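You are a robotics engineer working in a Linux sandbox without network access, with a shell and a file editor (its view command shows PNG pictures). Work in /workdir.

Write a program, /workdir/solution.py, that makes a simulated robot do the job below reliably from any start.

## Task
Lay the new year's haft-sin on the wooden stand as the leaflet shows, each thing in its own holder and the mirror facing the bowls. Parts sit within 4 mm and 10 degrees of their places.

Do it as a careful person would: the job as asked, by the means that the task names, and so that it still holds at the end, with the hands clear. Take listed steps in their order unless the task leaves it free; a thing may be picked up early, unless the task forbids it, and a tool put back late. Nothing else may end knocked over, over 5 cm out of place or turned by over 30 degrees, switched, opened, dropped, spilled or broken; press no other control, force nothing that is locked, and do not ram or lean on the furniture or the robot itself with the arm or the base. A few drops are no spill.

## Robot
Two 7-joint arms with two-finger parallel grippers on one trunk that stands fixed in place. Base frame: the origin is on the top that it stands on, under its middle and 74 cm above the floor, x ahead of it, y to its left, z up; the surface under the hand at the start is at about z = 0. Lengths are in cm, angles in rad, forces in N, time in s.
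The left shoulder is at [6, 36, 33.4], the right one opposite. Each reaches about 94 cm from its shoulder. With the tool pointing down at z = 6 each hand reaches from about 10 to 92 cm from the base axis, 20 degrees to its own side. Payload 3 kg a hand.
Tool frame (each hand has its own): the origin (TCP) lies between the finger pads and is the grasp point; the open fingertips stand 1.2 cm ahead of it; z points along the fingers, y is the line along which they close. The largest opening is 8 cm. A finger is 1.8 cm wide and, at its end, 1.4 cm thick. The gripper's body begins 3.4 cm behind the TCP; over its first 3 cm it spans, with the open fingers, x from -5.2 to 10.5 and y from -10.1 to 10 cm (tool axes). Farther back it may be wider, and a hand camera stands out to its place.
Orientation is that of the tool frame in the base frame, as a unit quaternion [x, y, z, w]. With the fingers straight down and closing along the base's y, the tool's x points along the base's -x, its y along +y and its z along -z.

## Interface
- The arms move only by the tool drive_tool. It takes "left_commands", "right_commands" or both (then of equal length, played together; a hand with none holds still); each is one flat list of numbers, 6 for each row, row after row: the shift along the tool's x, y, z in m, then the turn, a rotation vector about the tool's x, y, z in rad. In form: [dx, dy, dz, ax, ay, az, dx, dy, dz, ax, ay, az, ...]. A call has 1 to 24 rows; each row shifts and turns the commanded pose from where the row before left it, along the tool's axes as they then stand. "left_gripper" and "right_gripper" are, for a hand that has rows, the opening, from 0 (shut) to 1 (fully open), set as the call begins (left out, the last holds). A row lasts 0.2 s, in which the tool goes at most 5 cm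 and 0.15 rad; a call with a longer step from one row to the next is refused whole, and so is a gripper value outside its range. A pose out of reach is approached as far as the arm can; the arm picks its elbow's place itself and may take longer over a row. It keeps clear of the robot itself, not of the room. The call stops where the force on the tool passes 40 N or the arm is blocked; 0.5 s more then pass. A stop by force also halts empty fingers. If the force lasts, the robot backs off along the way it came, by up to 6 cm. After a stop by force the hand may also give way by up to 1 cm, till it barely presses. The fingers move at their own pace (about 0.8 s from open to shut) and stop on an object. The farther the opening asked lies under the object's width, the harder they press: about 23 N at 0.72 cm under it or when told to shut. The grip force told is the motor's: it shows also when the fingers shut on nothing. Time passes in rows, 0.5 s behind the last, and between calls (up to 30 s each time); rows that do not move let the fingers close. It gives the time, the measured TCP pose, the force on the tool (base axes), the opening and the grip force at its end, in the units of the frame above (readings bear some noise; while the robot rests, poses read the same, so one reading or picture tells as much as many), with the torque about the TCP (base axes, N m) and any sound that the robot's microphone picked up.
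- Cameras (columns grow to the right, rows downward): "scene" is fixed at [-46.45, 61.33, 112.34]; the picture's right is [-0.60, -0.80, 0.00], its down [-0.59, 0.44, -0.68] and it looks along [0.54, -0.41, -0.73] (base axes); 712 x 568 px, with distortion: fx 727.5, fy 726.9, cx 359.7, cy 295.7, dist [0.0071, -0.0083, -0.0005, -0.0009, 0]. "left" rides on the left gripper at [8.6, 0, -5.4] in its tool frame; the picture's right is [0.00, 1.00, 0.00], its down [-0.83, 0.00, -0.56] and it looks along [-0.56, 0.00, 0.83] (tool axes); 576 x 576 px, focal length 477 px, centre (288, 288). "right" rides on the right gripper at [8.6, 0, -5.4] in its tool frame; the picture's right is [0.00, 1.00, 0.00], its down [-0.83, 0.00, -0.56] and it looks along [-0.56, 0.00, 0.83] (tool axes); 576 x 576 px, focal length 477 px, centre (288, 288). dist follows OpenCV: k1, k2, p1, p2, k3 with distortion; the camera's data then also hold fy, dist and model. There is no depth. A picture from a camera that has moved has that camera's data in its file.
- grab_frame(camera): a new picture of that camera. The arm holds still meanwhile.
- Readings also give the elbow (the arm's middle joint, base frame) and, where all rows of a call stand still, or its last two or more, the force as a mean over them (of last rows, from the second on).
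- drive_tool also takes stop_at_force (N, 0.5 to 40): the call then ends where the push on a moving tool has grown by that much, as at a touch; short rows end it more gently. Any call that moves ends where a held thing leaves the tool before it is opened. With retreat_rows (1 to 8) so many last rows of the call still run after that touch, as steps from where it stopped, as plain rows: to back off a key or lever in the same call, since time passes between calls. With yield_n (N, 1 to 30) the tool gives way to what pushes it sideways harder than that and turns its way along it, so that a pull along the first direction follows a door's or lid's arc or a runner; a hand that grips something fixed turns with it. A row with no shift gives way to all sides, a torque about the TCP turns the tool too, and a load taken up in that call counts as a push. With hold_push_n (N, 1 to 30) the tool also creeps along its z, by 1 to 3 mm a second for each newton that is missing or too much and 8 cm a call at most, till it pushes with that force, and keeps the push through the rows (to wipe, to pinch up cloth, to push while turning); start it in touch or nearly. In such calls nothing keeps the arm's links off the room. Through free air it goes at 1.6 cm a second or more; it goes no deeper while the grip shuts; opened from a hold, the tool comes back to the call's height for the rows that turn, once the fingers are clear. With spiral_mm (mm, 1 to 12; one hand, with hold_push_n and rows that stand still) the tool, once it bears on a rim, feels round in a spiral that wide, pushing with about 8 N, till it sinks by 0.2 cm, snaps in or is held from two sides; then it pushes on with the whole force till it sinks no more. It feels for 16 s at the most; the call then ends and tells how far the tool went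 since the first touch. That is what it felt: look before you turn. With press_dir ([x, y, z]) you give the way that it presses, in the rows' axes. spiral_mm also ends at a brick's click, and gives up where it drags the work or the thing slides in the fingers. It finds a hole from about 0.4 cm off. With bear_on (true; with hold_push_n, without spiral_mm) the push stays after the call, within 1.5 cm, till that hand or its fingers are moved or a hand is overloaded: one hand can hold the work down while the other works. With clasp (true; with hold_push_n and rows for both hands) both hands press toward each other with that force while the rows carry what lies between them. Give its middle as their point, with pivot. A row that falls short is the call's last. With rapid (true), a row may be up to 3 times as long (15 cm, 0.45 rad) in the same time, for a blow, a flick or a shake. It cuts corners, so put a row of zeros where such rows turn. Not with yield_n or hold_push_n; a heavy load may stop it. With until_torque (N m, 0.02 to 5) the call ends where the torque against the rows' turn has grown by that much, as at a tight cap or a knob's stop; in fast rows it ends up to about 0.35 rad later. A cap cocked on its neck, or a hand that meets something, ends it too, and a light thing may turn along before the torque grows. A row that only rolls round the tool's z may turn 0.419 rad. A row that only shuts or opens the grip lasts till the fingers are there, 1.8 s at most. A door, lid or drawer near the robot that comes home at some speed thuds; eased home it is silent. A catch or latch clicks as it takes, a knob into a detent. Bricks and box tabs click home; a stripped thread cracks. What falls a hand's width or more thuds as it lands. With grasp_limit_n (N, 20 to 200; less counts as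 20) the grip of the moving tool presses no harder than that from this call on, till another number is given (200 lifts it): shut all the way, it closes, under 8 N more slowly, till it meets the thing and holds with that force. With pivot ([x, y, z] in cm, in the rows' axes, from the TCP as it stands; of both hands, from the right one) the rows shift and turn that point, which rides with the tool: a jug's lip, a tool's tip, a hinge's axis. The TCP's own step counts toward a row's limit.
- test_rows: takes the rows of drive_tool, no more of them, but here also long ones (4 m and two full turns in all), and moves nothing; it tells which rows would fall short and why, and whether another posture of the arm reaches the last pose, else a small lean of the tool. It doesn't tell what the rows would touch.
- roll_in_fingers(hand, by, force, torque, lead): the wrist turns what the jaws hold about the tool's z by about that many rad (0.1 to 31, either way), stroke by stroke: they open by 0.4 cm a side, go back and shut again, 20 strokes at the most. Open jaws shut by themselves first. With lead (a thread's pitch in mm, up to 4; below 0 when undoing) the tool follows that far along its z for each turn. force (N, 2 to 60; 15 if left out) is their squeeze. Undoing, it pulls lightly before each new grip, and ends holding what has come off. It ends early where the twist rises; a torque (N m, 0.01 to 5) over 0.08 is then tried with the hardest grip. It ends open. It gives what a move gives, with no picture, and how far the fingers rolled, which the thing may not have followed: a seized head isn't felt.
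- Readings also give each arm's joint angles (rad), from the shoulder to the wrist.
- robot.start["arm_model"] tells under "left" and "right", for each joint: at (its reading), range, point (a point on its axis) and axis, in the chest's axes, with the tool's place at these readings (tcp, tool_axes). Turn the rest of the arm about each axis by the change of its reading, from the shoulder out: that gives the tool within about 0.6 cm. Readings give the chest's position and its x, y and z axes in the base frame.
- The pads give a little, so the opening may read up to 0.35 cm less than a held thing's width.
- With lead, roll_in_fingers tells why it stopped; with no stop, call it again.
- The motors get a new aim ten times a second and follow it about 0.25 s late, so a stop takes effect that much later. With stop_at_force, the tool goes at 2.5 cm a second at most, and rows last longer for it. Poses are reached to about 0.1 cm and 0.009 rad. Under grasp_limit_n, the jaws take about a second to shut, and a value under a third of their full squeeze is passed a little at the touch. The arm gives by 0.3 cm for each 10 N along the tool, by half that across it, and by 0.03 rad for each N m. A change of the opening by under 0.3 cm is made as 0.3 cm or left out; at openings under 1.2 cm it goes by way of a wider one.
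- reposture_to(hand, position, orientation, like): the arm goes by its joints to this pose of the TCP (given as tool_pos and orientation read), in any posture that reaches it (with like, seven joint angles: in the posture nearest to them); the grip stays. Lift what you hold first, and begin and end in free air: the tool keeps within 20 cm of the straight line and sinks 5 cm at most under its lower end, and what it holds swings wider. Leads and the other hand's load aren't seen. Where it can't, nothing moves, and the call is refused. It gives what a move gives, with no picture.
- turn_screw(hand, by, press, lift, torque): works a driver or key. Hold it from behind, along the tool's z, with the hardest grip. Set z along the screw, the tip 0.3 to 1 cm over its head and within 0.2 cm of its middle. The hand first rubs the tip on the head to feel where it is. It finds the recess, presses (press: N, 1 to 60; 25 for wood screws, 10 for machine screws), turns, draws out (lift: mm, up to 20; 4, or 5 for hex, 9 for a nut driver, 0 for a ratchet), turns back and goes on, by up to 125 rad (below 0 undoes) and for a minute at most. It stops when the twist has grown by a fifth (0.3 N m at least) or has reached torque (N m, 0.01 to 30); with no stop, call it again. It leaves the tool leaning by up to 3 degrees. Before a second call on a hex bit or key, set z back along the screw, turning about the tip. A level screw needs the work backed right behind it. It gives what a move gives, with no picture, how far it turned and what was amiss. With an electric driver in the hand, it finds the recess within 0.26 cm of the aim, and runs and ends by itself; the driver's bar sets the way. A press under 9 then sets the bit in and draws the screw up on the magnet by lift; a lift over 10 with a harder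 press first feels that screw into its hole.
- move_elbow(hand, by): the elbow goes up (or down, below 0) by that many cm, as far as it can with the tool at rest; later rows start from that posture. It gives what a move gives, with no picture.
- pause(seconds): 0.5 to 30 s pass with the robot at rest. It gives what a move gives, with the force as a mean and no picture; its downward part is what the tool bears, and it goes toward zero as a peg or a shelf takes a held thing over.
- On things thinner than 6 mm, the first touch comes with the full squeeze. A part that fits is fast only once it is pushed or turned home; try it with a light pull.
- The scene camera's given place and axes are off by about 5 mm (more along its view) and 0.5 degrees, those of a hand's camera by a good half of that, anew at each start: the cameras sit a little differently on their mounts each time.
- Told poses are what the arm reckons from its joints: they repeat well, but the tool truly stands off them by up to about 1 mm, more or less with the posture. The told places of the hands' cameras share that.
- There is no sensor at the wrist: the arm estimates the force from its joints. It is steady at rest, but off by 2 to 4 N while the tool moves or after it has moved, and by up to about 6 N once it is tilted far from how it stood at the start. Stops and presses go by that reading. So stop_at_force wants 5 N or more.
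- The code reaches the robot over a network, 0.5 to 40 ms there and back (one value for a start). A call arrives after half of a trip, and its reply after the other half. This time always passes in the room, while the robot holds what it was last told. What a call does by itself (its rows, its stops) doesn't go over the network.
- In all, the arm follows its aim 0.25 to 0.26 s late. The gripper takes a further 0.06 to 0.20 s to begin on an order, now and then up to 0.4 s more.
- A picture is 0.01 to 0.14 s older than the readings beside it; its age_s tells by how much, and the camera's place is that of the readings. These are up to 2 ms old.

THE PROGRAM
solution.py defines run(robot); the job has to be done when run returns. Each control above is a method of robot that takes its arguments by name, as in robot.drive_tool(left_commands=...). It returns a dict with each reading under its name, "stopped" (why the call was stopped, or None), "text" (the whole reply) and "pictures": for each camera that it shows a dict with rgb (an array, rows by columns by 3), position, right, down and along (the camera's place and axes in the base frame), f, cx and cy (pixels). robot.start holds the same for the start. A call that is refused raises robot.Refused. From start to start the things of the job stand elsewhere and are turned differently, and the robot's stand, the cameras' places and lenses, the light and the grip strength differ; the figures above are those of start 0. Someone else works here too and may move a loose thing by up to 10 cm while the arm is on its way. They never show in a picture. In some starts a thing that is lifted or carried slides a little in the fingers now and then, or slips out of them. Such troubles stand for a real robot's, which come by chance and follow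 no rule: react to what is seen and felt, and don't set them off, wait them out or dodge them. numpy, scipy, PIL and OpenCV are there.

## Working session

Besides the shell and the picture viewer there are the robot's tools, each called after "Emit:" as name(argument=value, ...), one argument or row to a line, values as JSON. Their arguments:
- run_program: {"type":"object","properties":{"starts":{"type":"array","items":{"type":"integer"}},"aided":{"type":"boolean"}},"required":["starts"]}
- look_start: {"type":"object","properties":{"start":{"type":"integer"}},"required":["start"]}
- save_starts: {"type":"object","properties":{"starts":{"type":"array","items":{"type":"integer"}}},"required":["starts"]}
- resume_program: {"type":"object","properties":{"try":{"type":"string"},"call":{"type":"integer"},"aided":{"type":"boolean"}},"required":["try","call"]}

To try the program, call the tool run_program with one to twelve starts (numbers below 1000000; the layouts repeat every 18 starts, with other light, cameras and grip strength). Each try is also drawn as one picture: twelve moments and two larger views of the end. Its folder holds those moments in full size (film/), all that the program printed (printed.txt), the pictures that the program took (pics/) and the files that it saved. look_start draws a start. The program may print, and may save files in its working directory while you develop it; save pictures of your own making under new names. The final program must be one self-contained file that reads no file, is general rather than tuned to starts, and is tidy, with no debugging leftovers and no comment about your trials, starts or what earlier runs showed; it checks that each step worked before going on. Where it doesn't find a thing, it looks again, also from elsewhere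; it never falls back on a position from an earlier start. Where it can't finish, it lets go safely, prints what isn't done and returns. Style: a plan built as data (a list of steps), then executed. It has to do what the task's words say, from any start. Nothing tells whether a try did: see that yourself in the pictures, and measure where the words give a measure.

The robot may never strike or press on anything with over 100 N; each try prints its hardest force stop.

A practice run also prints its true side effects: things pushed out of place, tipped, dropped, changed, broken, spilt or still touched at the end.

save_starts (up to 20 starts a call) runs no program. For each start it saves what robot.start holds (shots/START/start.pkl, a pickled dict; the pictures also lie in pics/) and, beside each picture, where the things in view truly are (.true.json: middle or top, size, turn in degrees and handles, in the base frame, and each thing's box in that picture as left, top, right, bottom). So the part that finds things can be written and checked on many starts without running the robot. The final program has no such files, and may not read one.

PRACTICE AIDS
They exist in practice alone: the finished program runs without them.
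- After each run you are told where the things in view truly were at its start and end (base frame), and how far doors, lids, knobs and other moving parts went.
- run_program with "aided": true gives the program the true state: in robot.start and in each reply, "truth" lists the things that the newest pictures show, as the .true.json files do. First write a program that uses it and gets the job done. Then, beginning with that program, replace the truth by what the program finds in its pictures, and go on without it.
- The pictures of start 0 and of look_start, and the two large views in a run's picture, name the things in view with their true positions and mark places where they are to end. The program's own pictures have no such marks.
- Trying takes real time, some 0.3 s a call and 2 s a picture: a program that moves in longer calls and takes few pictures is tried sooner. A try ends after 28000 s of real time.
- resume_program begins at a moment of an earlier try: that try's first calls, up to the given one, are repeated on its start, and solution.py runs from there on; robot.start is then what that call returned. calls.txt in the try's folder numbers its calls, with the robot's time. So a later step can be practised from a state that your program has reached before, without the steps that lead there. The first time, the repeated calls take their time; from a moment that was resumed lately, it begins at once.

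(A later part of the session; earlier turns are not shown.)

```bash
cd /workdir; wc -l dev/p*.py; cat dev/build.sh; cat dev/wrapper.py
```

```text
[ctx9] bowls: real play ~0.1-0.12, first touch enters only 60%; garlic topples if released on rim. prior z (from grasp) good to 0.05, fitted z/tilt is noise; bottom touch <0.15, rim >0.4. t_touch.py/t_touch2.py stats
[ctx9] other 025 issues: s13 garlic lost at (32,34) search very long; s9 left arm NO TRAVEL to PARKED from [-0.24 1.08 1.86 2.39 -1.67 1.93 -0.98]; right arm refusals for postures with q3~1.3,q2~-1.2; s8 garlic search matched apple
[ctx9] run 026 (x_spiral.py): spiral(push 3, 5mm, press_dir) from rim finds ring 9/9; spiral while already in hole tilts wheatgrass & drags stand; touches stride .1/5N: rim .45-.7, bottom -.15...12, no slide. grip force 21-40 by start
   427 dev/p1_shapes.py
   275 dev/p2_arm.py
   243 dev/p3_sight.py
   228 dev/p4_find.py
   301 dev/p5_route.py
   230 dev/p6_scene.py
   275 dev/p7_job.py
  1979 total
#!/bin/bash
cd /workdir/dev; cat p[0-9]_*.py > hs.py
import sys; sys.path.insert(0,'/workdir/dev')
from tracer import run
```

```bash
cd /workdir/dev; cat p1_shapes.py
```

```text
"""Lay the haft-sin on its wooden stand, step by step as the leaflet shows.

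The hand cameras find everything and are calibrated on the stand's rings. For each thing a
planner picks the arm and the slant of the hand that keep clear of the rest. The thing is
measured again before the grasp, in the fingers over its holder, and after it is let go.

Lengths are in cm and angles in rad; poses are 4 x 4 matrices in the base frame.
"""
from collections import Counter
from dataclasses import dataclass, replace
from itertools import islice, product

import cv2
import numpy as np
from scipy.spatial.transform import Rotation

# ------------------------------------------------------------------------------ the plan

PLAN = [
    {"step": 2, "thing": "mirror", "holder": "slot"},
    {"step": 3, "thing": "candle", "holder": "left socket"},
    {"step": 3, "thing": "candle", "holder": "right socket"},
    {"step": 4, "thing": "wheatgrass", "holder": "back middle ring"},
    {"step": 5, "thing": "apple", "holder": "back right ring"},
    {"step": 5, "thing": "garlic", "holder": "back left ring"},
    {"step": 6, "thing": "yellow egg", "holder": "right cup"},
    {"step": 6, "thing": "blue egg", "holder": "left cup"},
    {"step": 7, "thing": "samanu", "holder": "second front ring"},
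    {"step": 7, "thing": "sumac", "holder": "first front ring"},
    {"step": 8, "thing": "vinegar", "holder": "fifth front ring"},
    {"step": 8, "thing": "oleaster", "holder": "fourth front ring"},
    {"step": 8, "thing": "coins", "holder": "third front ring"},
]

# ------------------------------------------------------------------------------ geometry

UP = np.array([0.0, 0.0, 1.0])
DEG = np.pi / 180


def pose(place=(0, 0, 0), turn=(0, 0, 0)):
    """The pose with this origin, turned by a rotation vector."""
    out = np.eye(4)
    out[:3, :3] = cv2.Rodrigues(np.array(turn, float))[0]
    out[:3, 3] = place
    return out


def moved(frame, points):
    """Points of one frame, or of a stack of frames, in the frame above."""
    return points @ np.swapaxes(frame[..., :3, :3], -1, -2) + frame[..., None, :3, 3]


def shifted(frame, by):
    out = frame.copy()
    out[..., :3, 3] += by
    return out


def heading(frame):
    return np.arctan2(frame[1, 0], frame[0, 0])


def tilt(frame):
    return np.arccos(np.clip(frame[2, 2], -1, 1))


def azimuth(frame):
    """The way that a frame is tilted."""
    return np.arctan2(frame[1, 2], frame[0, 2])


def lies(frame):
    return tilt(frame) > 12 * DEG


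def unit(vectors):
    return vectors / np.linalg.norm(vectors, axis=-1, keepdims=True)


def wrapped(angle):
    return (angle + np.pi) % (2 * np.pi) - np.pi


def turn_between(a, b):
    """The rotation vector, in the axes of pose a, that takes it to pose b."""
    return Rotation.from_matrix(a[:3, :3].T @ b[:3, :3]).as_rotvec()


def turn_onto(a, b):
    """The least rotation vector that takes direction a to direction b."""
    axis = np.cross(a, b)
    return axis * np.arctan2(np.linalg.norm(axis), a @ b) / max(np.linalg.norm(axis), 1e-9)


def tool_pose(stance):
    """Tool poses with level jaws for stances (x, y, z, yaw, lean).

    At no lean the fingers point down; a lean over zero lowers the camera's side.
    """
    stance = np.asarray(stance, float)
    cy, sy = np.cos(stance[..., 3]), np.sin(stance[..., 3])
    cl, sl = np.cos(stance[..., 4]), np.sin(stance[..., 4])
    out = np.zeros(stance.shape[:-1] + (4, 4))
    out[..., :3, 0] = np.stack([-cl * cy, -cl * sy, -sl], -1)
    out[..., :3, 1] = np.stack([-sy, cy, 0 * cy], -1)
    out[..., :3, 2] = np.stack([sl * cy, sl * sy, -cl], -1)
    out[..., :3, 3] = stance[..., :3]
    out[..., 3, 3] = 1
    return out


def grid(xs, ys, zs):
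    return np.stack(np.meshgrid(xs, ys, zs, indexing="ij"), -1).reshape(-1, 3).astype(float)


def circle(radius, z, centre=(0, 0), count=48):
    angle = np.linspace(0, 2 * np.pi, count, endpoint=False)
    return np.c_[centre[0] + radius * np.cos(angle), centre[1] + radius * np.sin(angle),
                 np.full(count, z)]


def lathe(profile, count=48):
    """Points on a turned shape, from its (radius, height) profile."""
    return np.vstack([circle(radius, z, count=count) for radius, z in profile])


def surface(profile, count=14):
    """Points on a turned shape and the normals there; its profile runs from the foot out and up."""
    along = unit(np.gradient(np.array(profile, float), axis=0))
    return lathe(profile, count), lathe(along[:, ::-1] * (1, -1), count)


def directions(count):
    """Unit vectors, spread evenly."""
    z, angle = np.linspace(0.999, -0.999, count), 2.4 * np.arange(count)
    return np.c_[np.sqrt(1 - z * z) * np.cos(angle), np.sqrt(1 - z * z) * np.sin(angle), z]


@dataclass
class Solid:
    """A box or a cylinder about its z axis, given by half sizes, grown by a rounding."""
    frame: np.ndarray
    half: tuple
    round: bool = False
    grown: float = 0.0

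    @property
    def span(self):
        """The half sizes of the box round it."""
        return np.array((self.half[0], *self.half) if self.round else self.half)

    def at(self, frame):
        return replace(self, frame=frame @ self.frame)

    def distance(self, points):
        local = np.abs((points - self.frame[:3, 3]) @ self.frame[:3, :3])
        if self.round:
            local = np.stack([np.hypot(local[..., 0], local[..., 1]), local[..., 2]], -1)
        out = local - self.half
        outside = np.sqrt(np.square(np.maximum(out, 0)).sum(-1))
        return outside + np.minimum(out.max(-1), 0) - self.grown

    def filling(self):
        """Points about 2 cm apart that fill it."""
        points = grid(*[np.linspace(-size, size, int(size) + 2) for size in self.span])
        if self.round:
            points[:, :2] /= np.maximum(1, np.hypot(points[:, :1], points[:, 1:2]) / self.half[0])
        return moved(self.frame, points)


def box(x, y, z):
    spans = np.array([x, y, z], float)
    return Solid(pose(spans.mean(1)), tuple(np.ptp(spans, axis=1) / 2))


def post(radius, z, centre=(0, 0)):
    return Solid(pose((*centre, np.mean(z))), (radius, (z[1] - z[0]) / 2), round=True)


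def ball(centre, radius):
    return Solid(pose(centre), (0, 0, 0), grown=radius)


def clearance(points, solids, radii=0.0, enough=6.0):
    """The least distance from the solids for each set of points (..., n, 3)."""
    least = np.full(points.shape[:-2], enough)
    low, high = points.reshape(-1, 3).min(0, initial=1e3), points.reshape(-1, 3).max(0, initial=-1e3)
    middle, reach = (low + high) / 2, np.linalg.norm(high - low) / 2 + np.max(radii) + enough
    for solid in solids:
        if solid.distance(middle) < reach:
            least = np.minimum(least, (solid.distance(points) - radii).min(-1))
    return least


# ------------------------------------------------------------------------------ the things

@dataclass
class Holder:
    """A holder in the stand's frame: x towards the mirror's edge, y to the left."""
    x: float
    y: float
    top: float
    outer: float = 1.96
    inner: float = 1.68


STAND_TOP = 1.8
HOLDERS = {
    "slot": Holder(8.0, 0.0, 3.6, outer=0, inner=0),
    "left socket": Holder(7.6, 11.5, 4.2, 1.36, 1.0),
    "right socket": Holder(7.6, -11.5, 4.2, 1.36, 1.0),
    "left cup": Holder(1.8, 16.5, 3.2, 2.36, 1.92),
    "back left ring": Holder(1.3, 8.5, 2.6),
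    "back middle ring": Holder(1.0, 0.0, 2.6),
    "back right ring": Holder(1.3, -8.5, 2.8, 2.96, 2.53),
    "right cup": Holder(1.8, -16.5, 3.2, 2.36, 1.92),
    "first front ring": Holder(-5.7, 16.0, 2.6),
    "second front ring": Holder(-6.4, 8.0, 2.6),
    "third front ring": Holder(-6.8, 0.0, 2.6),
    "fourth front ring": Holder(-6.4, -8.0, 2.6),
    "fifth front ring": Holder(-5.7, -16.0, 2.6),
}


def holder_outlines(holder):
    if holder.outer:
        return [circle(r, holder.top, (holder.x, holder.y)) for r in (holder.outer, holder.inner)]
    return [grid([holder.x - a, holder.x + a], [-b, b], [holder.top])
            for a, b in ((1.15, 3.83), (0.45, 3.03))]


def board_edge(inset, z):
    corners = circle(3.1 - inset, z, count=32)
    return corners + np.copysign((7.09, 17.39, 0), corners)


def holder_solid(holder):
    if holder.outer:
        return post(holder.outer, (0, holder.top), (holder.x, holder.y))
    return box((holder.x - 1.2, holder.x + 1.2), (-3.9, 3.9), (0, holder.top))


COLOURS = {                        # hue and its leeway (degrees), saturation, brightness (logs)
    "wine": (-16, 10, (0.45, 0.98), (-2.0, -0.2)),
    "red": (-3, 7, (0.7, 1.5), (-2.0, 0.0)),
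    "scarlet": (22, 15, (0.45, 1.1), (-1.6, 0.2)),
    "rust": (37, 16, (0.42, 1.2), (-2.2, 0.0)),
    "brown": (20, 30, (0.1, 0.5), (-2.4, -0.5)),
    "plum": (0, 22, (0.1, 0.35), (-2.0, -0.5)),
    "wood": (45, 18, (0.17, 0.62), (-1.9, 0.2)),
    "brass": (66, 16, (0.45, 1.1), (-1.8, 0.6)),
    "gold": (80, 13, (0.55, 1.6), (-1.6, 0.6)),
    "straw": (88, 14, (0.17, 0.52), (-0.7, 0.6)),
    "green": (123, 17, (0.4, 1.2), (-2.6, -0.4)),
    "dark": (0, 180, (0.0, 1.5), (-3.5, -0.55)),
    "ivory": (0, 180, (0.0, 0.14), (-0.45, 1.0)),
    "turquoise": (186, 9, (0.4, 1.6), (-2.2, 0.2)),
    "blue": (-117, 14, (0.3, 1.1), (-1.6, 0.2)),
    "pale": (0, 180, (0.0, 0.14), (-0.75, 1.0)),
}


@dataclass
class Kind:
    """What is known of a kind of thing, in its own frame with the origin under its foot."""
    outlines: list                 # convex point sets whose outlines show as edges
    solids: list                   # what the hand has to keep clear of
    marks: dict                    # for each colour, points that show it
    skin: dict = None              # for each colour, points and normals all over it
    rough: tuple = (0.0, 1.0)      # how much the brightness may change from mark to mark
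    vivid: float = 2.2             # how much more a change of hue counts as an edge than a shadow
    crisp: float = 0.7             # the share of its outline that a good picture shows as an edge
    heap: list = ()                # convex point sets that hide some of the outlines
    tenon: list = ()               # an outline that shows only while it is lifted or lies
    bands: list = ()               # edges round it: radius, height and the normal's slope in degrees
    grip: float = 0.0              # height at which the jaws take it; 0 if it isn't to be moved
    grips: tuple = ()              # the same, to choose from, once it has fallen
    width: float = 0.0             # its width there
    short: float = 0.0             # how far the TCP stays behind that point
    slide: tuple = (0.3, 0.05, 0.2, 0, 0, 0)     # how far it may come to sit off in the jaws
    leeway: float = 0.15           # how far it may be off and still go into its holder
    leans: tuple = (0, -12, -24, -36, -48, -60, 24, 36)     # leans of the hand worth trying, in degrees
    round: bool = True             # whether it is the same from all sides
    watched: bool = False          # whether it takes the other hand's camera to see how it is held
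    count: int = 1
    floor: float = 0.0             # the height of its top, if other things may stand on it

    def __post_init__(self):
        self.hull = np.vstack([*self.outlines, *self.heap, *self.tenon])
        self.middle = self.hull[:, 2].max() / 2 * UP
        self.stout = self.width > 4
        self.squat = self.stout and self.middle[2] < 3


FOOT = [(1.46, 0.0), (1.46, 0.9)]
BOWL = [(1.7, 1.0), (2.33, 1.5), (2.7, 2.1), (2.78, 2.8), (2.8, 3.55)]
EGG = [(0.2, 0.0), (0.62, 0.08), (1.18, 0.35), (1.63, 0.77), (1.93, 1.27), (2.1, 1.84), (2.15, 2.4),
       (2.11, 2.96), (1.98, 3.54), (1.76, 4.16), (1.47, 4.65), (1.06, 5.06), (0.57, 5.32), (0.2, 5.42)]
EGG_BANDS = [(1.88, 1.15, -25), (1.97, 1.37, -22), (1.86, 3.88, 22), (1.75, 4.15, 28)]
APPLE = [(0.92, 0.03), (1.45, 0.3), (1.92, 0.68), (2.33, 1.25), (2.61, 1.9), (2.77, 2.6), (2.81, 3.3),
         (2.6, 4.05), (2.15, 4.72), (1.6, 5.02), (1.1, 5.14)]
CANDLE = [(0.82, 0.08), (0.885, 0.15), (0.885, 8.56), (0.27, 11.15)]
MIRROR = np.array([(x * face, y * side, z) for face in (1, -1) for side in (1, -1) for x, y, z in (
    (0.33, 5.14, 2.34), (0.33, 5.14, 11.31), (0.33, 3.99, 13.56), (0.33, 0.0, 16.6),
    (0.38, 5.08, 2.4), (0.38, 5.08, 11.29), (0.38, 3.95, 13.52), (0.38, 0.0, 16.53))])
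MIRROR_FRAME = np.array([(0, side * y, z) for side in (1, -1) for y, z in (
    (4.9, 4), (4.9, 6), (4.9, 8), (4.9, 10), (4.6, 12), (3.7, 13.3), (2.4, 14.3), (1.2, 15.2))])
LEAFLET_FACE = pose(turn=(0, 28 * DEG, 0))


def disc(radius, z):
    return np.vstack([circle(radius * part, z, count=count)
                      for part, count in ((0.3, 6), (0.65, 12), (1.0, 18))])


def printed(ys, zs):
    return moved(LEAFLET_FACE, grid([0], ys, zs))


def bowl(marks, heap, **more):
    glaze = surface([(0.7, 0), (1.35, 0), (1.5, 0.4), *BOWL[1:-1], (2.8, 3.25)])
    filling = surface([heap[0], np.mean(heap, 0), heap[-1], (heap[-1][0] / 2, heap[-1][1])])
    usual = {"grip": 3.4, "grips": (2.9, 2.3), "width": 5.6, "slide": (0.3, 0.1, 0.2, 0.02, 0.06, 0)}
    return Kind([lathe(BOWL)], [post(2.8, (0, 3.6)), post(heap[0][0], (0, heap[-1][1]))], marks,
                {"turquoise": glaze, next(iter(marks)): filling}, heap=[lathe(heap, 12)], tenon=[lathe(FOOT)],
                bands=[(2.8, 3.54, 90), (2.6, 3.56, 90), (*FOOT[0], -90)], **{**usual, **more})


def egg(colour, **more):
    return Kind([lathe(EGG)], [post(2.15, (0, 4.3)), post(1.5, (0, 5.5))], {colour: disc(1.0, 4.5)},
                {colour: surface(EGG)}, bands=EGG_BANDS, grip=2.6, grips=(2.4,), short=0.45,
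                width=4.3, slide=(0.3, 0.05, 0.2, 0.03, 0.06, 0), **more)


KINDS = {
    "sumac": bowl({"wine": disc(2.0, 3.7)}, [(1.9, 3.7), (0.5, 4.5)]),
    "samanu": bowl({"brown": disc(2.0, 3.5)}, [(1.9, 3.5), (0.5, 3.9)]),
    "coins": bowl({"gold": disc(2.0, 3.7)}, [(1.9, 3.6), (1.0, 4.1)], rough=(0.09, 1)),
    "oleaster": bowl({"rust": disc(2.0, 3.8)}, [(2.0, 3.9), (1.0, 4.7)], rough=(0.17, 1)),
    "vinegar": bowl({"straw": disc(2.0, 3.1)}, [(1.5, 3.1), (1.5, 3.2)], rough=(0, 0.1)),
    "garlic": bowl({"ivory": disc(1.5, 4.2), "dark": circle(2.35, 3.5, count=24)},
                   [(1.9, 3.9), (0.3, 5.7)]),
    "wheatgrass": bowl({"green": disc(1.9, 8.0)}, [(2.1, 4.2), (2.4, 8.8)],
                       crisp=0.5, grip=3.2, short=0.5, leans=(-62, -58), watched=True),
    "yellow egg": egg("gold", rough=(0, 0.17)),
    "blue egg": egg("blue"),
    "apple": Kind([lathe(APPLE)], [post(2.85, (0, 4.4)), post(2.0, (0, 5.2))],
                  {"scarlet": disc(2.2, 3.2)}, {"scarlet": surface(APPLE)}, rough=(0, 0.17), grip=2.8, grips=(2.9,), width=5.6),
    "candle": Kind([lathe(CANDLE, 24)], [post(0.9, (0, 9.5)), post(0.5, (0, 11))],
                   {"red": lathe([(0.5, z) for z in (4, 6, 8, 10)], 6)},
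                   {"red": surface([(0.885, z) for z in np.linspace(0.2, 8.5, 8)] + [(0.6, 9.7), (0.3, 11)])},
                   grip=8.0, grips=(7.5, 6, 4.5, 3, 1.5), width=1.8, slide=(0.1, 0.05, 0.15, 0.02, 0.05, 0), leeway=0.1, count=2),
    "mirror": Kind([MIRROR],
                   [box((-0.4, 0.4), (-y, y), (0, z)) for y, z in ((5.2, 12.5), (4, 14.7), (2, 16.6))],
                   {"brass": MIRROR_FRAME + 0.8 * UP}, tenon=[grid([-0.36, 0.36], [-2.93, 2.93], [0.12, 2.34])],
                   grip=14.2, width=0.8, slide=(0.2, 0.05, 0.15, 0.015, 0.02, 0.02), leeway=0.1,
                   round=False, watched=True, leans=(0, -12)),
    "stand": Kind([np.vstack([board_edge(0, 0.08), board_edge(0, 1.7), board_edge(0.1, STAND_TOP)]),
                   *[points for holder in HOLDERS.values() for points in holder_outlines(holder)]],
                  [box((-10.2, 10.2), (-20.5, 20.5), (0, STAND_TOP))]
                  + [holder_solid(holder) for holder in HOLDERS.values()],
                  {"wood": grid([-9, -2.5, 4.5, 9], np.linspace(-18, 18, 10), [STAND_TOP]),
                   "pale": np.vstack([grid([-12, 12], np.linspace(-18, 18, 7), [0]),
                                      grid(np.linspace(-8, 8, 5), [-22.5, 22.5], [0])])},
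                  vivid=1.0, round=False, floor=STAND_TOP),
    "leaflet": Kind([printed([-21, 21], [0.6, 31]), printed([-20, 20], [10.2, 19]),
                     printed([-16.8, -3.3], [1.7, 8.6])],
                    [box((0.53 * z - 2.3, 20), (-21.5, 21.5), (0, z)) for z in range(3, 28, 3)],
                    {"wood": np.vstack([printed([-17.5, -12.5, -7.5, 3, 7, 13, 17], [12, 21]),
                                        printed([-16, -13, -10, -7, -4], [7.3]),
                                        printed([-14, -11, -8, -6, 7, 9], [2.5])]),
                     "pale": np.vstack([printed([-18.5, -1.5, 2.5, 18], [2.5, 7.3]),
                                        printed([2, 8, 12, 18], [25.5]), printed([-9, 1, 11], [16])])},
                    vivid=1.0, round=False),
    "rack": Kind([grid([-3.5, 3.5], [-8.5, 8.5], [0, 0.8])], [box((-3.5, 3.5), (-8.5, 8.5), (0, 2.8))],
                 {"wood": grid([-2.8, -0.5, 2.8], np.linspace(-7.8, 7.8, 8), [0.8]),
                  "red": grid([-1.3], [-6.5, 6.5], [5, 7, 9]), "brass": MIRROR_FRAME + (1.8, 0, 0.8)},
                 round=False, floor=0.8),
    "egg rest": Kind([grid([-3, 3], [-7, 7], [0, 0.6])]
                     + [circle(radius, 1.9, (0, y)) for radius in (2.5, 1.95) for y in (-3.8, 3.8)],
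                     [box((-3, 3), (-7, 7), (0, 0.6)), *[post(2.5, (0, 1.9), (0, y)) for y in (-3.8, 3.8)]],
                     {"wood": grid([-2.3, 2.3], np.linspace(-6.3, 6.3, 7), [0.6]),
                      "pale": np.vstack([grid([-4.5, 4.5], [-5, 0, 5], [0]),
                                         grid([-1.5, 1.5], [-8.5, 8.5], [0])])},
                     round=False, floor=0.6),
}

TABLE = box((-200, 200), (-200, 200), (-50, 0))
WALL = [box((77.5, 200), (-200, 200), (-50, 200)),      # the wall behind the table
        box((72, 200), (-200, 200), (42, 200))]         # its window ledge
MAST = [post(2.5, (0, 130)), post(5.5, (0, 7)), box((-10, 7.6), (-3, 3), (0, 12))]


@dataclass(eq=False)
class Thing:
    name: str
    frame: np.ndarray
    quality: float = 0.0           # how well the pictures that placed it bear it out, 0 to 1
    agreed: float = 0.0            # the share of its outline that lay on edges there
    holder: str = None             # the holder that it has been put in

    @property
    def kind(self):
        return KINDS[self.name]

    @property
    def place(self):
        return self.frame[:3, 3]

    @property
    def middle(self):
        return self.place + self.frame[:3, :3] @ self.kind.middle

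    def solids(self):
        return [solid.at(self.frame) for solid in self.kind.solids]


class Trouble(Exception):
    """A step did not go as it should; it is worth another attempt."""


class DeadEnd(Exception):
    """The job can't be finished."""
```

```bash
cd /workdir/dev; cat p7_job.py
```

```text
# ------------------------------------------------------------------------------ doing the job

HOVER = 2.5                        # of a foot over its holder, where both are measured
TOUCH = 6.0                        # N
SEAT_TRIES = [(0, 0), (0, 0), (1, 0), (-1, 0), (0, 1), (0, -1), (2, 0), (-2, 0)]     # across and along the jaws
ATTEMPTS = 10                      # for each step of the plan
IN_PLACE = (0.3, 0.37)             # how far a laid thing may be off: at first, and once it was laid anew
UPRIGHT = 8 * DEG


class Job(Scene):
    """Takes the things to their holders."""

    def __init__(self, robot):
        super().__init__(robot)
        self.attempts, self.layings = Counter(), Counter()

    def goal(self, holder):
        return self.named("stand").frame @ pose((HOLDERS[holder].x, HOLDERS[holder].y, STAND_TOP))

    def undone(self):
        return [step for step in PLAN if all(thing.holder != step["holder"] for thing in self.things)]

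    def line_up(self, thing, goal):
        """Bring a hand over the thing, in a posture from which it can reach the goal; gives its route."""
        for _ in range(4):
            planned = [other.middle for other in self.things]
            for route in varied(plan_routes(self.arms, thing, goal, self.things)):
                self.take_over(route.arm)
                if self.travel(route.arm, route.joints) and route.arm.can_follow(route.path):
                    break
            else:
                return None
            if thing in self.refresh(picture(route.arm)):
                self.lose(thing, thing.middle)
                raise Trouble(f"the {thing.name} is not where it was seen")
            if all(np.linalg.norm(other.middle - was) < 1 for other, was in zip(self.things, planned)):
                return route
        raise Trouble(f"the things round the {thing.name} keep moving")

    def pick(self, route, thing):
        """Grasp the thing; gives its frame in the tool's."""
        arm, hold, yaw = route.arm, route.hold, route.carry[0, 3]
        entry = backed(hold.tool(thing, yaw), ENTRY)
        arm.move([at_height(entry, TRAVEL_HEIGHT), entry], gap=hold.gap)
        seen = remeasured([picture(arm)], thing, self.things, 0.4)
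        if seen.quality < FOUND:
            self.lose(thing, thing.middle)
            raise Trouble(f"the {thing.name} is not under the hand")
        thing.frame, thing.holder = seen.frame, None
        grasp = hold.tool(thing, yaw)
        arm.move([backed(grasp, ENTRY - 1)])
        if not arm.drive([grasp], stop_at_force=10):
            arm.set_gap(0)
        if not grips(arm, thing):
            self.lose(thing, thing.middle)
            let_go(arm, hold)
            raise Trouble(f"the fingers did not get hold of the {thing.name}")
        return hold.held(thing, arm.tool)

    def watch(self, arm, thing, count):
        """Up to this many views of what the hand holds, by the other hand: best from low and along the jaws."""
        watcher = self.other(arm)
        screens = [ball(point, 0.5) for point in moved(arm.tool, HAND_BODY)]
        screens += [ball(*one) for one in zip(arm.chain.balls(arm.joints[None])[1][0], LINK_RADII)]
        outlooks = self.outlooks(watcher, thing.place + 1.5 * UP, (24, 30, 38, 46), (0, 10, 20, 30), screens)
        outlooks.sort(key=lambda one: one.cost - 14 * (one.along @ arm.tool[:3, 1]) ** 2)
        return self.views_from(watcher, outlooks, count, apart=28 * DEG)

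    def sight_in_hand(self, arm, thing, held, goal, watched):
        """Measure the held thing against the stand; gives its frame in the tool's, and the goal.

        It takes views from two sides to follow a thing that has slid far in the fingers.
        """
        thing.frame = arm.tool @ held
        views = self.watch(arm, thing, watched) if watched else []
        check_grip(arm, thing)
        own = picture(arm)
        tool, shift = own.tool, self.stand_shift(own, goal)
        for view in views:
            view.screens += [part for part in (*own.screens, moved(tool, HAND_BODY))
                             if view.depth(part).min() < view.depth(tool[:3, 3])]
            view.told = shift @ np.linalg.inv(self.stand_shift(view, goal)) @ view.told
        thing.frame = tool @ held
        spreads = [thing.kind.slide, np.multiply(thing.kind.slide, (4, 1.5, 4, 2, 4, 2))]
        fits = [measured([own, *views], thing, self.things, spread, level(tool)) for spread in spreads[:1 + bool(views)]]
        thing.frame = fits[-1].frame if fits[-1].agreed > fits[0].agreed + 0.04 else fits[0].frame
        return np.linalg.inv(tool) @ thing.frame, shift @ goal

    def setting(self, route, thing, held, goal):
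        """The tool pose, turned as little as may be, that sets what it holds at the goal.

        Where that is tight the hand goes round the thing, or leaves a stout one askew to settle by itself.
        """
        arm, kind, carried = route.arm, thing.kind, route.arm.tool @ held
        turn = turn_onto(carried[:3, 2], goal[:3, 2]) if kind.round else carried[:3, :3] @ turn_between(carried, goal)
        ways = [(yaw, share) for yaw in (np.arange(-24, 25, 4) * DEG if kind.round else [0])
                for share in ((1, 0.5, 0) if kind.stout else [1])]
        tools = np.array([pose(turn=yaw * UP) @ pose(turn=share * turn) @ arm.tool for yaw, share in ways])
        tools = shifted(tools, goal[:3, 3] - (tools @ held)[:, :3, 3])
        solids = [TABLE] + [solid for other in self.things if other is not thing for solid in other.solids()]
        postures, reached = arm.chain.follow(np.tile(arm.joints, (len(tools), 1)), tools[:, None])
        links = arm.chain.room(postures[:, 0], [], WALL, solids)[1]
        costs = (squeeze(hand_room(tools, route.hold.gap, solids), 0, 0.8) + squeeze(links, 0, 2) + 9 * ~reached
                 + [4 * abs(yaw) + 25 * (1 - share) * np.linalg.norm(turn) for yaw, share in ways])
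        if costs.min() == np.inf:
            raise Trouble(f"the hand has no room to set the {thing.name} down as it holds it")
        return tools[np.argmin(costs)]

    def seat(self, route, thing, grasped, holder):
        """Lower the thing into the holder, and feel that it stands on the bottom.

        A squat thing that catches on the rim a second time is left to slide in by itself.
        """
        arm, kind, rim = route.arm, thing.kind, HOLDERS[holder].top - STAND_TOP
        held, seen = grasped, self.goal(holder)
        for tried, aside in enumerate(SEAT_TRIES):
            arm.move([shifted(self.setting(route, thing, held, seen), (rim + HOVER) * UP)], stride=2.0)
            held, seen = self.sight_in_hand(arm, thing, grasped, self.goal(holder), min(kind.watched + tried, 2))
            aim = shifted(seen, kind.leeway * level(arm.tool)[:3, :2] @ aside)
            arm.move([shifted(self.setting(route, thing, held, aim), (rim + HOVER - 0.5) * UP)], stride=0.8)
            seated = shifted(arm.tool, aim[:3, 3] - (arm.tool @ held)[:3, 3])
            touched = arm.drive([shifted(seated, (rim + 0.5) * UP), shifted(seated, -UP)],
                                stride=(0.45, 0.2), stop_at_force=TOUCH)
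            check_grip(arm, thing)
            thing.frame = arm.tool @ held
            enough = rim + 0.4 if kind.squat and tried else np.clip(0.55 * rim, 0.45, 0.8)
            if touched and thing.place[2] - seen[2, 3] < enough:
                return
            arm.move([shifted(arm.tool, UP)])
        raise Trouble(f"the {thing.name} does not go down into its place")

    def bring(self, route, thing, holder=None):
        """Take the thing into the holder, or else to the table; after trouble put it back, if it is still held."""
        arm, way = route.arm, tool_pose(route.carry)
        held = self.pick(route, thing)
        grasp, origin = arm.tool, thing.frame
        try:
            arm.move([at_height(grasp, way[0, 2, 3])], stride=1.5)
            check_grip(arm, thing)
            arm.move(way, stride=3.0, swing=0.1)
            check_grip(arm, thing)
            if holder:
                self.seat(route, thing, held, holder)
            else:
                set_down(arm, [], route.release)
                check_grip(arm, thing)
                thing.frame = route.release @ held
        except Trouble:
            arm.call("pause", seconds=1)
            self.take_over(arm)
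            if grips(arm, thing):
                nearest = np.argmin(np.linalg.norm(way[:, :2, 3] - arm.tool[:2, 3], axis=1))
                set_down(arm, [at_height(arm.tool, way[nearest, 2, 3]), *way[nearest::-1]], grasp)
                thing.frame = origin
                let_go(arm, route.hold)
            else:
                self.lose(thing, arm.tool[:3, 3])
            raise
        self.take_over(arm)
        if lies(origin) and not holder:
            self.lose(thing, thing.middle)
        let_go(arm, route.hold)

    def sits(self, thing, holder, views, spread):
        """Whether the views, each set right by the stand, show the thing in the holder."""
        if not views:
            return False
        goal = self.goal(holder)
        for view in views:
            view.told = np.linalg.inv(self.stand_shift(view, goal)) @ view.told
        seen = measured(views, thing, self.things, spread, pose(thing.middle))
        thing.frame, thing.quality = faced(views, seen), seen.quality
        off = thing.middle - replace(thing, frame=goal).middle
        return (thing.quality > FOUND and max(np.hypot(*off[:2]), abs(off[2])) < IN_PLACE[self.layings[holder] > 1]
                and np.linalg.norm(turn_between(goal, thing.frame)) < UPRIGHT)

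    def check(self, thing, holder, views):
        """Whether the thing sits in the holder; where the views leave a doubt, look round it."""
        thing.frame = self.goal(holder)
        laid = (self.sits(thing, holder, views, (0.3, 0.3, 0, 0.03, 0.03, 0)) and thing.quality > 0.8
                or self.sits(thing, holder, self.look_round(thing.middle, 3), (0.6, 0.6, 0.5, 0.12, 0.12, 0)))
        thing.holder = holder if laid else None
        return laid

    def make_way(self, thing, goal):
        """Set the thing, or one that stands in its way, down where that frees a route to the goal."""
        for mover, spot in islice(detours(self.arms, thing, goal, self.things), 4):
            route = self.line_up(mover, spot)
            if route:
                return self.bring(route, mover)
        self.lose(thing, thing.middle)
        raise Trouble(f"no arm can bring the {thing.name} to its place")

    def attempt(self, name, holder):
        """Try once to get a thing of this kind into the holder, or to clear the way for that."""
        self.find_lost()
        goal = self.goal(holder)
        thing = min((thing for thing in self.things if thing.name == name and not thing.holder),
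                    key=lambda thing: np.linalg.norm(thing.place - goal[:3, 3]) - 1e3 * lies(thing.frame))
        if np.linalg.norm(thing.place - goal[:3, 3]) < IN_PLACE[1] and tilt(thing.frame) < UPRIGHT:
            found = thing.frame
            if self.check(thing, holder, []):
                return
            thing.frame = found
        route = None if toppled(thing) else self.line_up(thing, goal)
        if not route:
            return self.make_way(thing, goal)
        self.bring(route, thing, holder)
        self.layings[holder] += 1
        if not self.check(thing, holder, [picture(route.arm)]):
            self.lose(thing, goal[:3, 3])

    def inspect(self):
        """Look over the whole stand, and strike out what no longer sits in its holder."""
        views = self.review_stand(4)
        self.find_lost()
        for thing in [thing for thing in self.things if thing.holder]:
            if not self.check(thing, thing.holder, [view for view in views if view.shows(thing, self.things) > 0.5]):
                self.lose(thing, thing.middle)

    def execute(self):
        """Work through the plan, always at the first step that isn't done; inspect after trouble and at the end."""
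        while self.undone():
            step = self.undone()[0]
            self.attempts[step["holder"]] += 1
            if self.attempts[step["holder"]] > ATTEMPTS:
                raise DeadEnd(f"the {step['thing']} does not come to sit in the {step['holder']}")
            try:
                self.attempt(step["thing"], step["holder"])
            except Trouble:
                self.inspect()
            else:
                if not self.undone():
                    self.inspect()


def level(tool):
    """A level frame at the TCP, with y along the jaws."""
    return pose(tool[:3, 3], np.arctan2(-tool[0, 1], tool[1, 1]) * UP)


def grips(arm, thing):
    return 0.6 * thing.kind.width < arm.gap < thing.kind.width + 0.4


def check_grip(arm, thing):
    if not grips(arm, thing):
        raise Trouble(f"the {thing.name} is no longer in the fingers")


def set_down(arm, way, tool):
    """Take the hand along a way to just over a pose, and lower it till what it holds touches."""
    arm.drive([*way, shifted(tool, 3 * UP)], stride=2.0, swing=0.1)
    arm.drive([at_height(arm.tool, tool[2, 3] - 1)], stride=0.2, stop_at_force=TOUCH)


def let_go(arm, hold):
    """Open the fingers a little, so that the thing settles between them, then wide, and draw them back."""
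    arm.set_gap(arm.gap + 0.47)
    arm.set_gap(hold.gap)
    arm.move([backed(arm.tool, ENTRY)], stride=1.0)


def run(robot):
    job = Job(robot)
    try:
        job.survey()
        job.execute()
    except (Trouble, DeadEnd) as reason:
        print(f"Stopped: {reason}.")
    for arm in job.arms:
        job.travel(arm, PARKED)
    for step in job.undone():
        print(f"Not done: step {step['step']}, the {step['thing']} into the {step['holder']}.")
```

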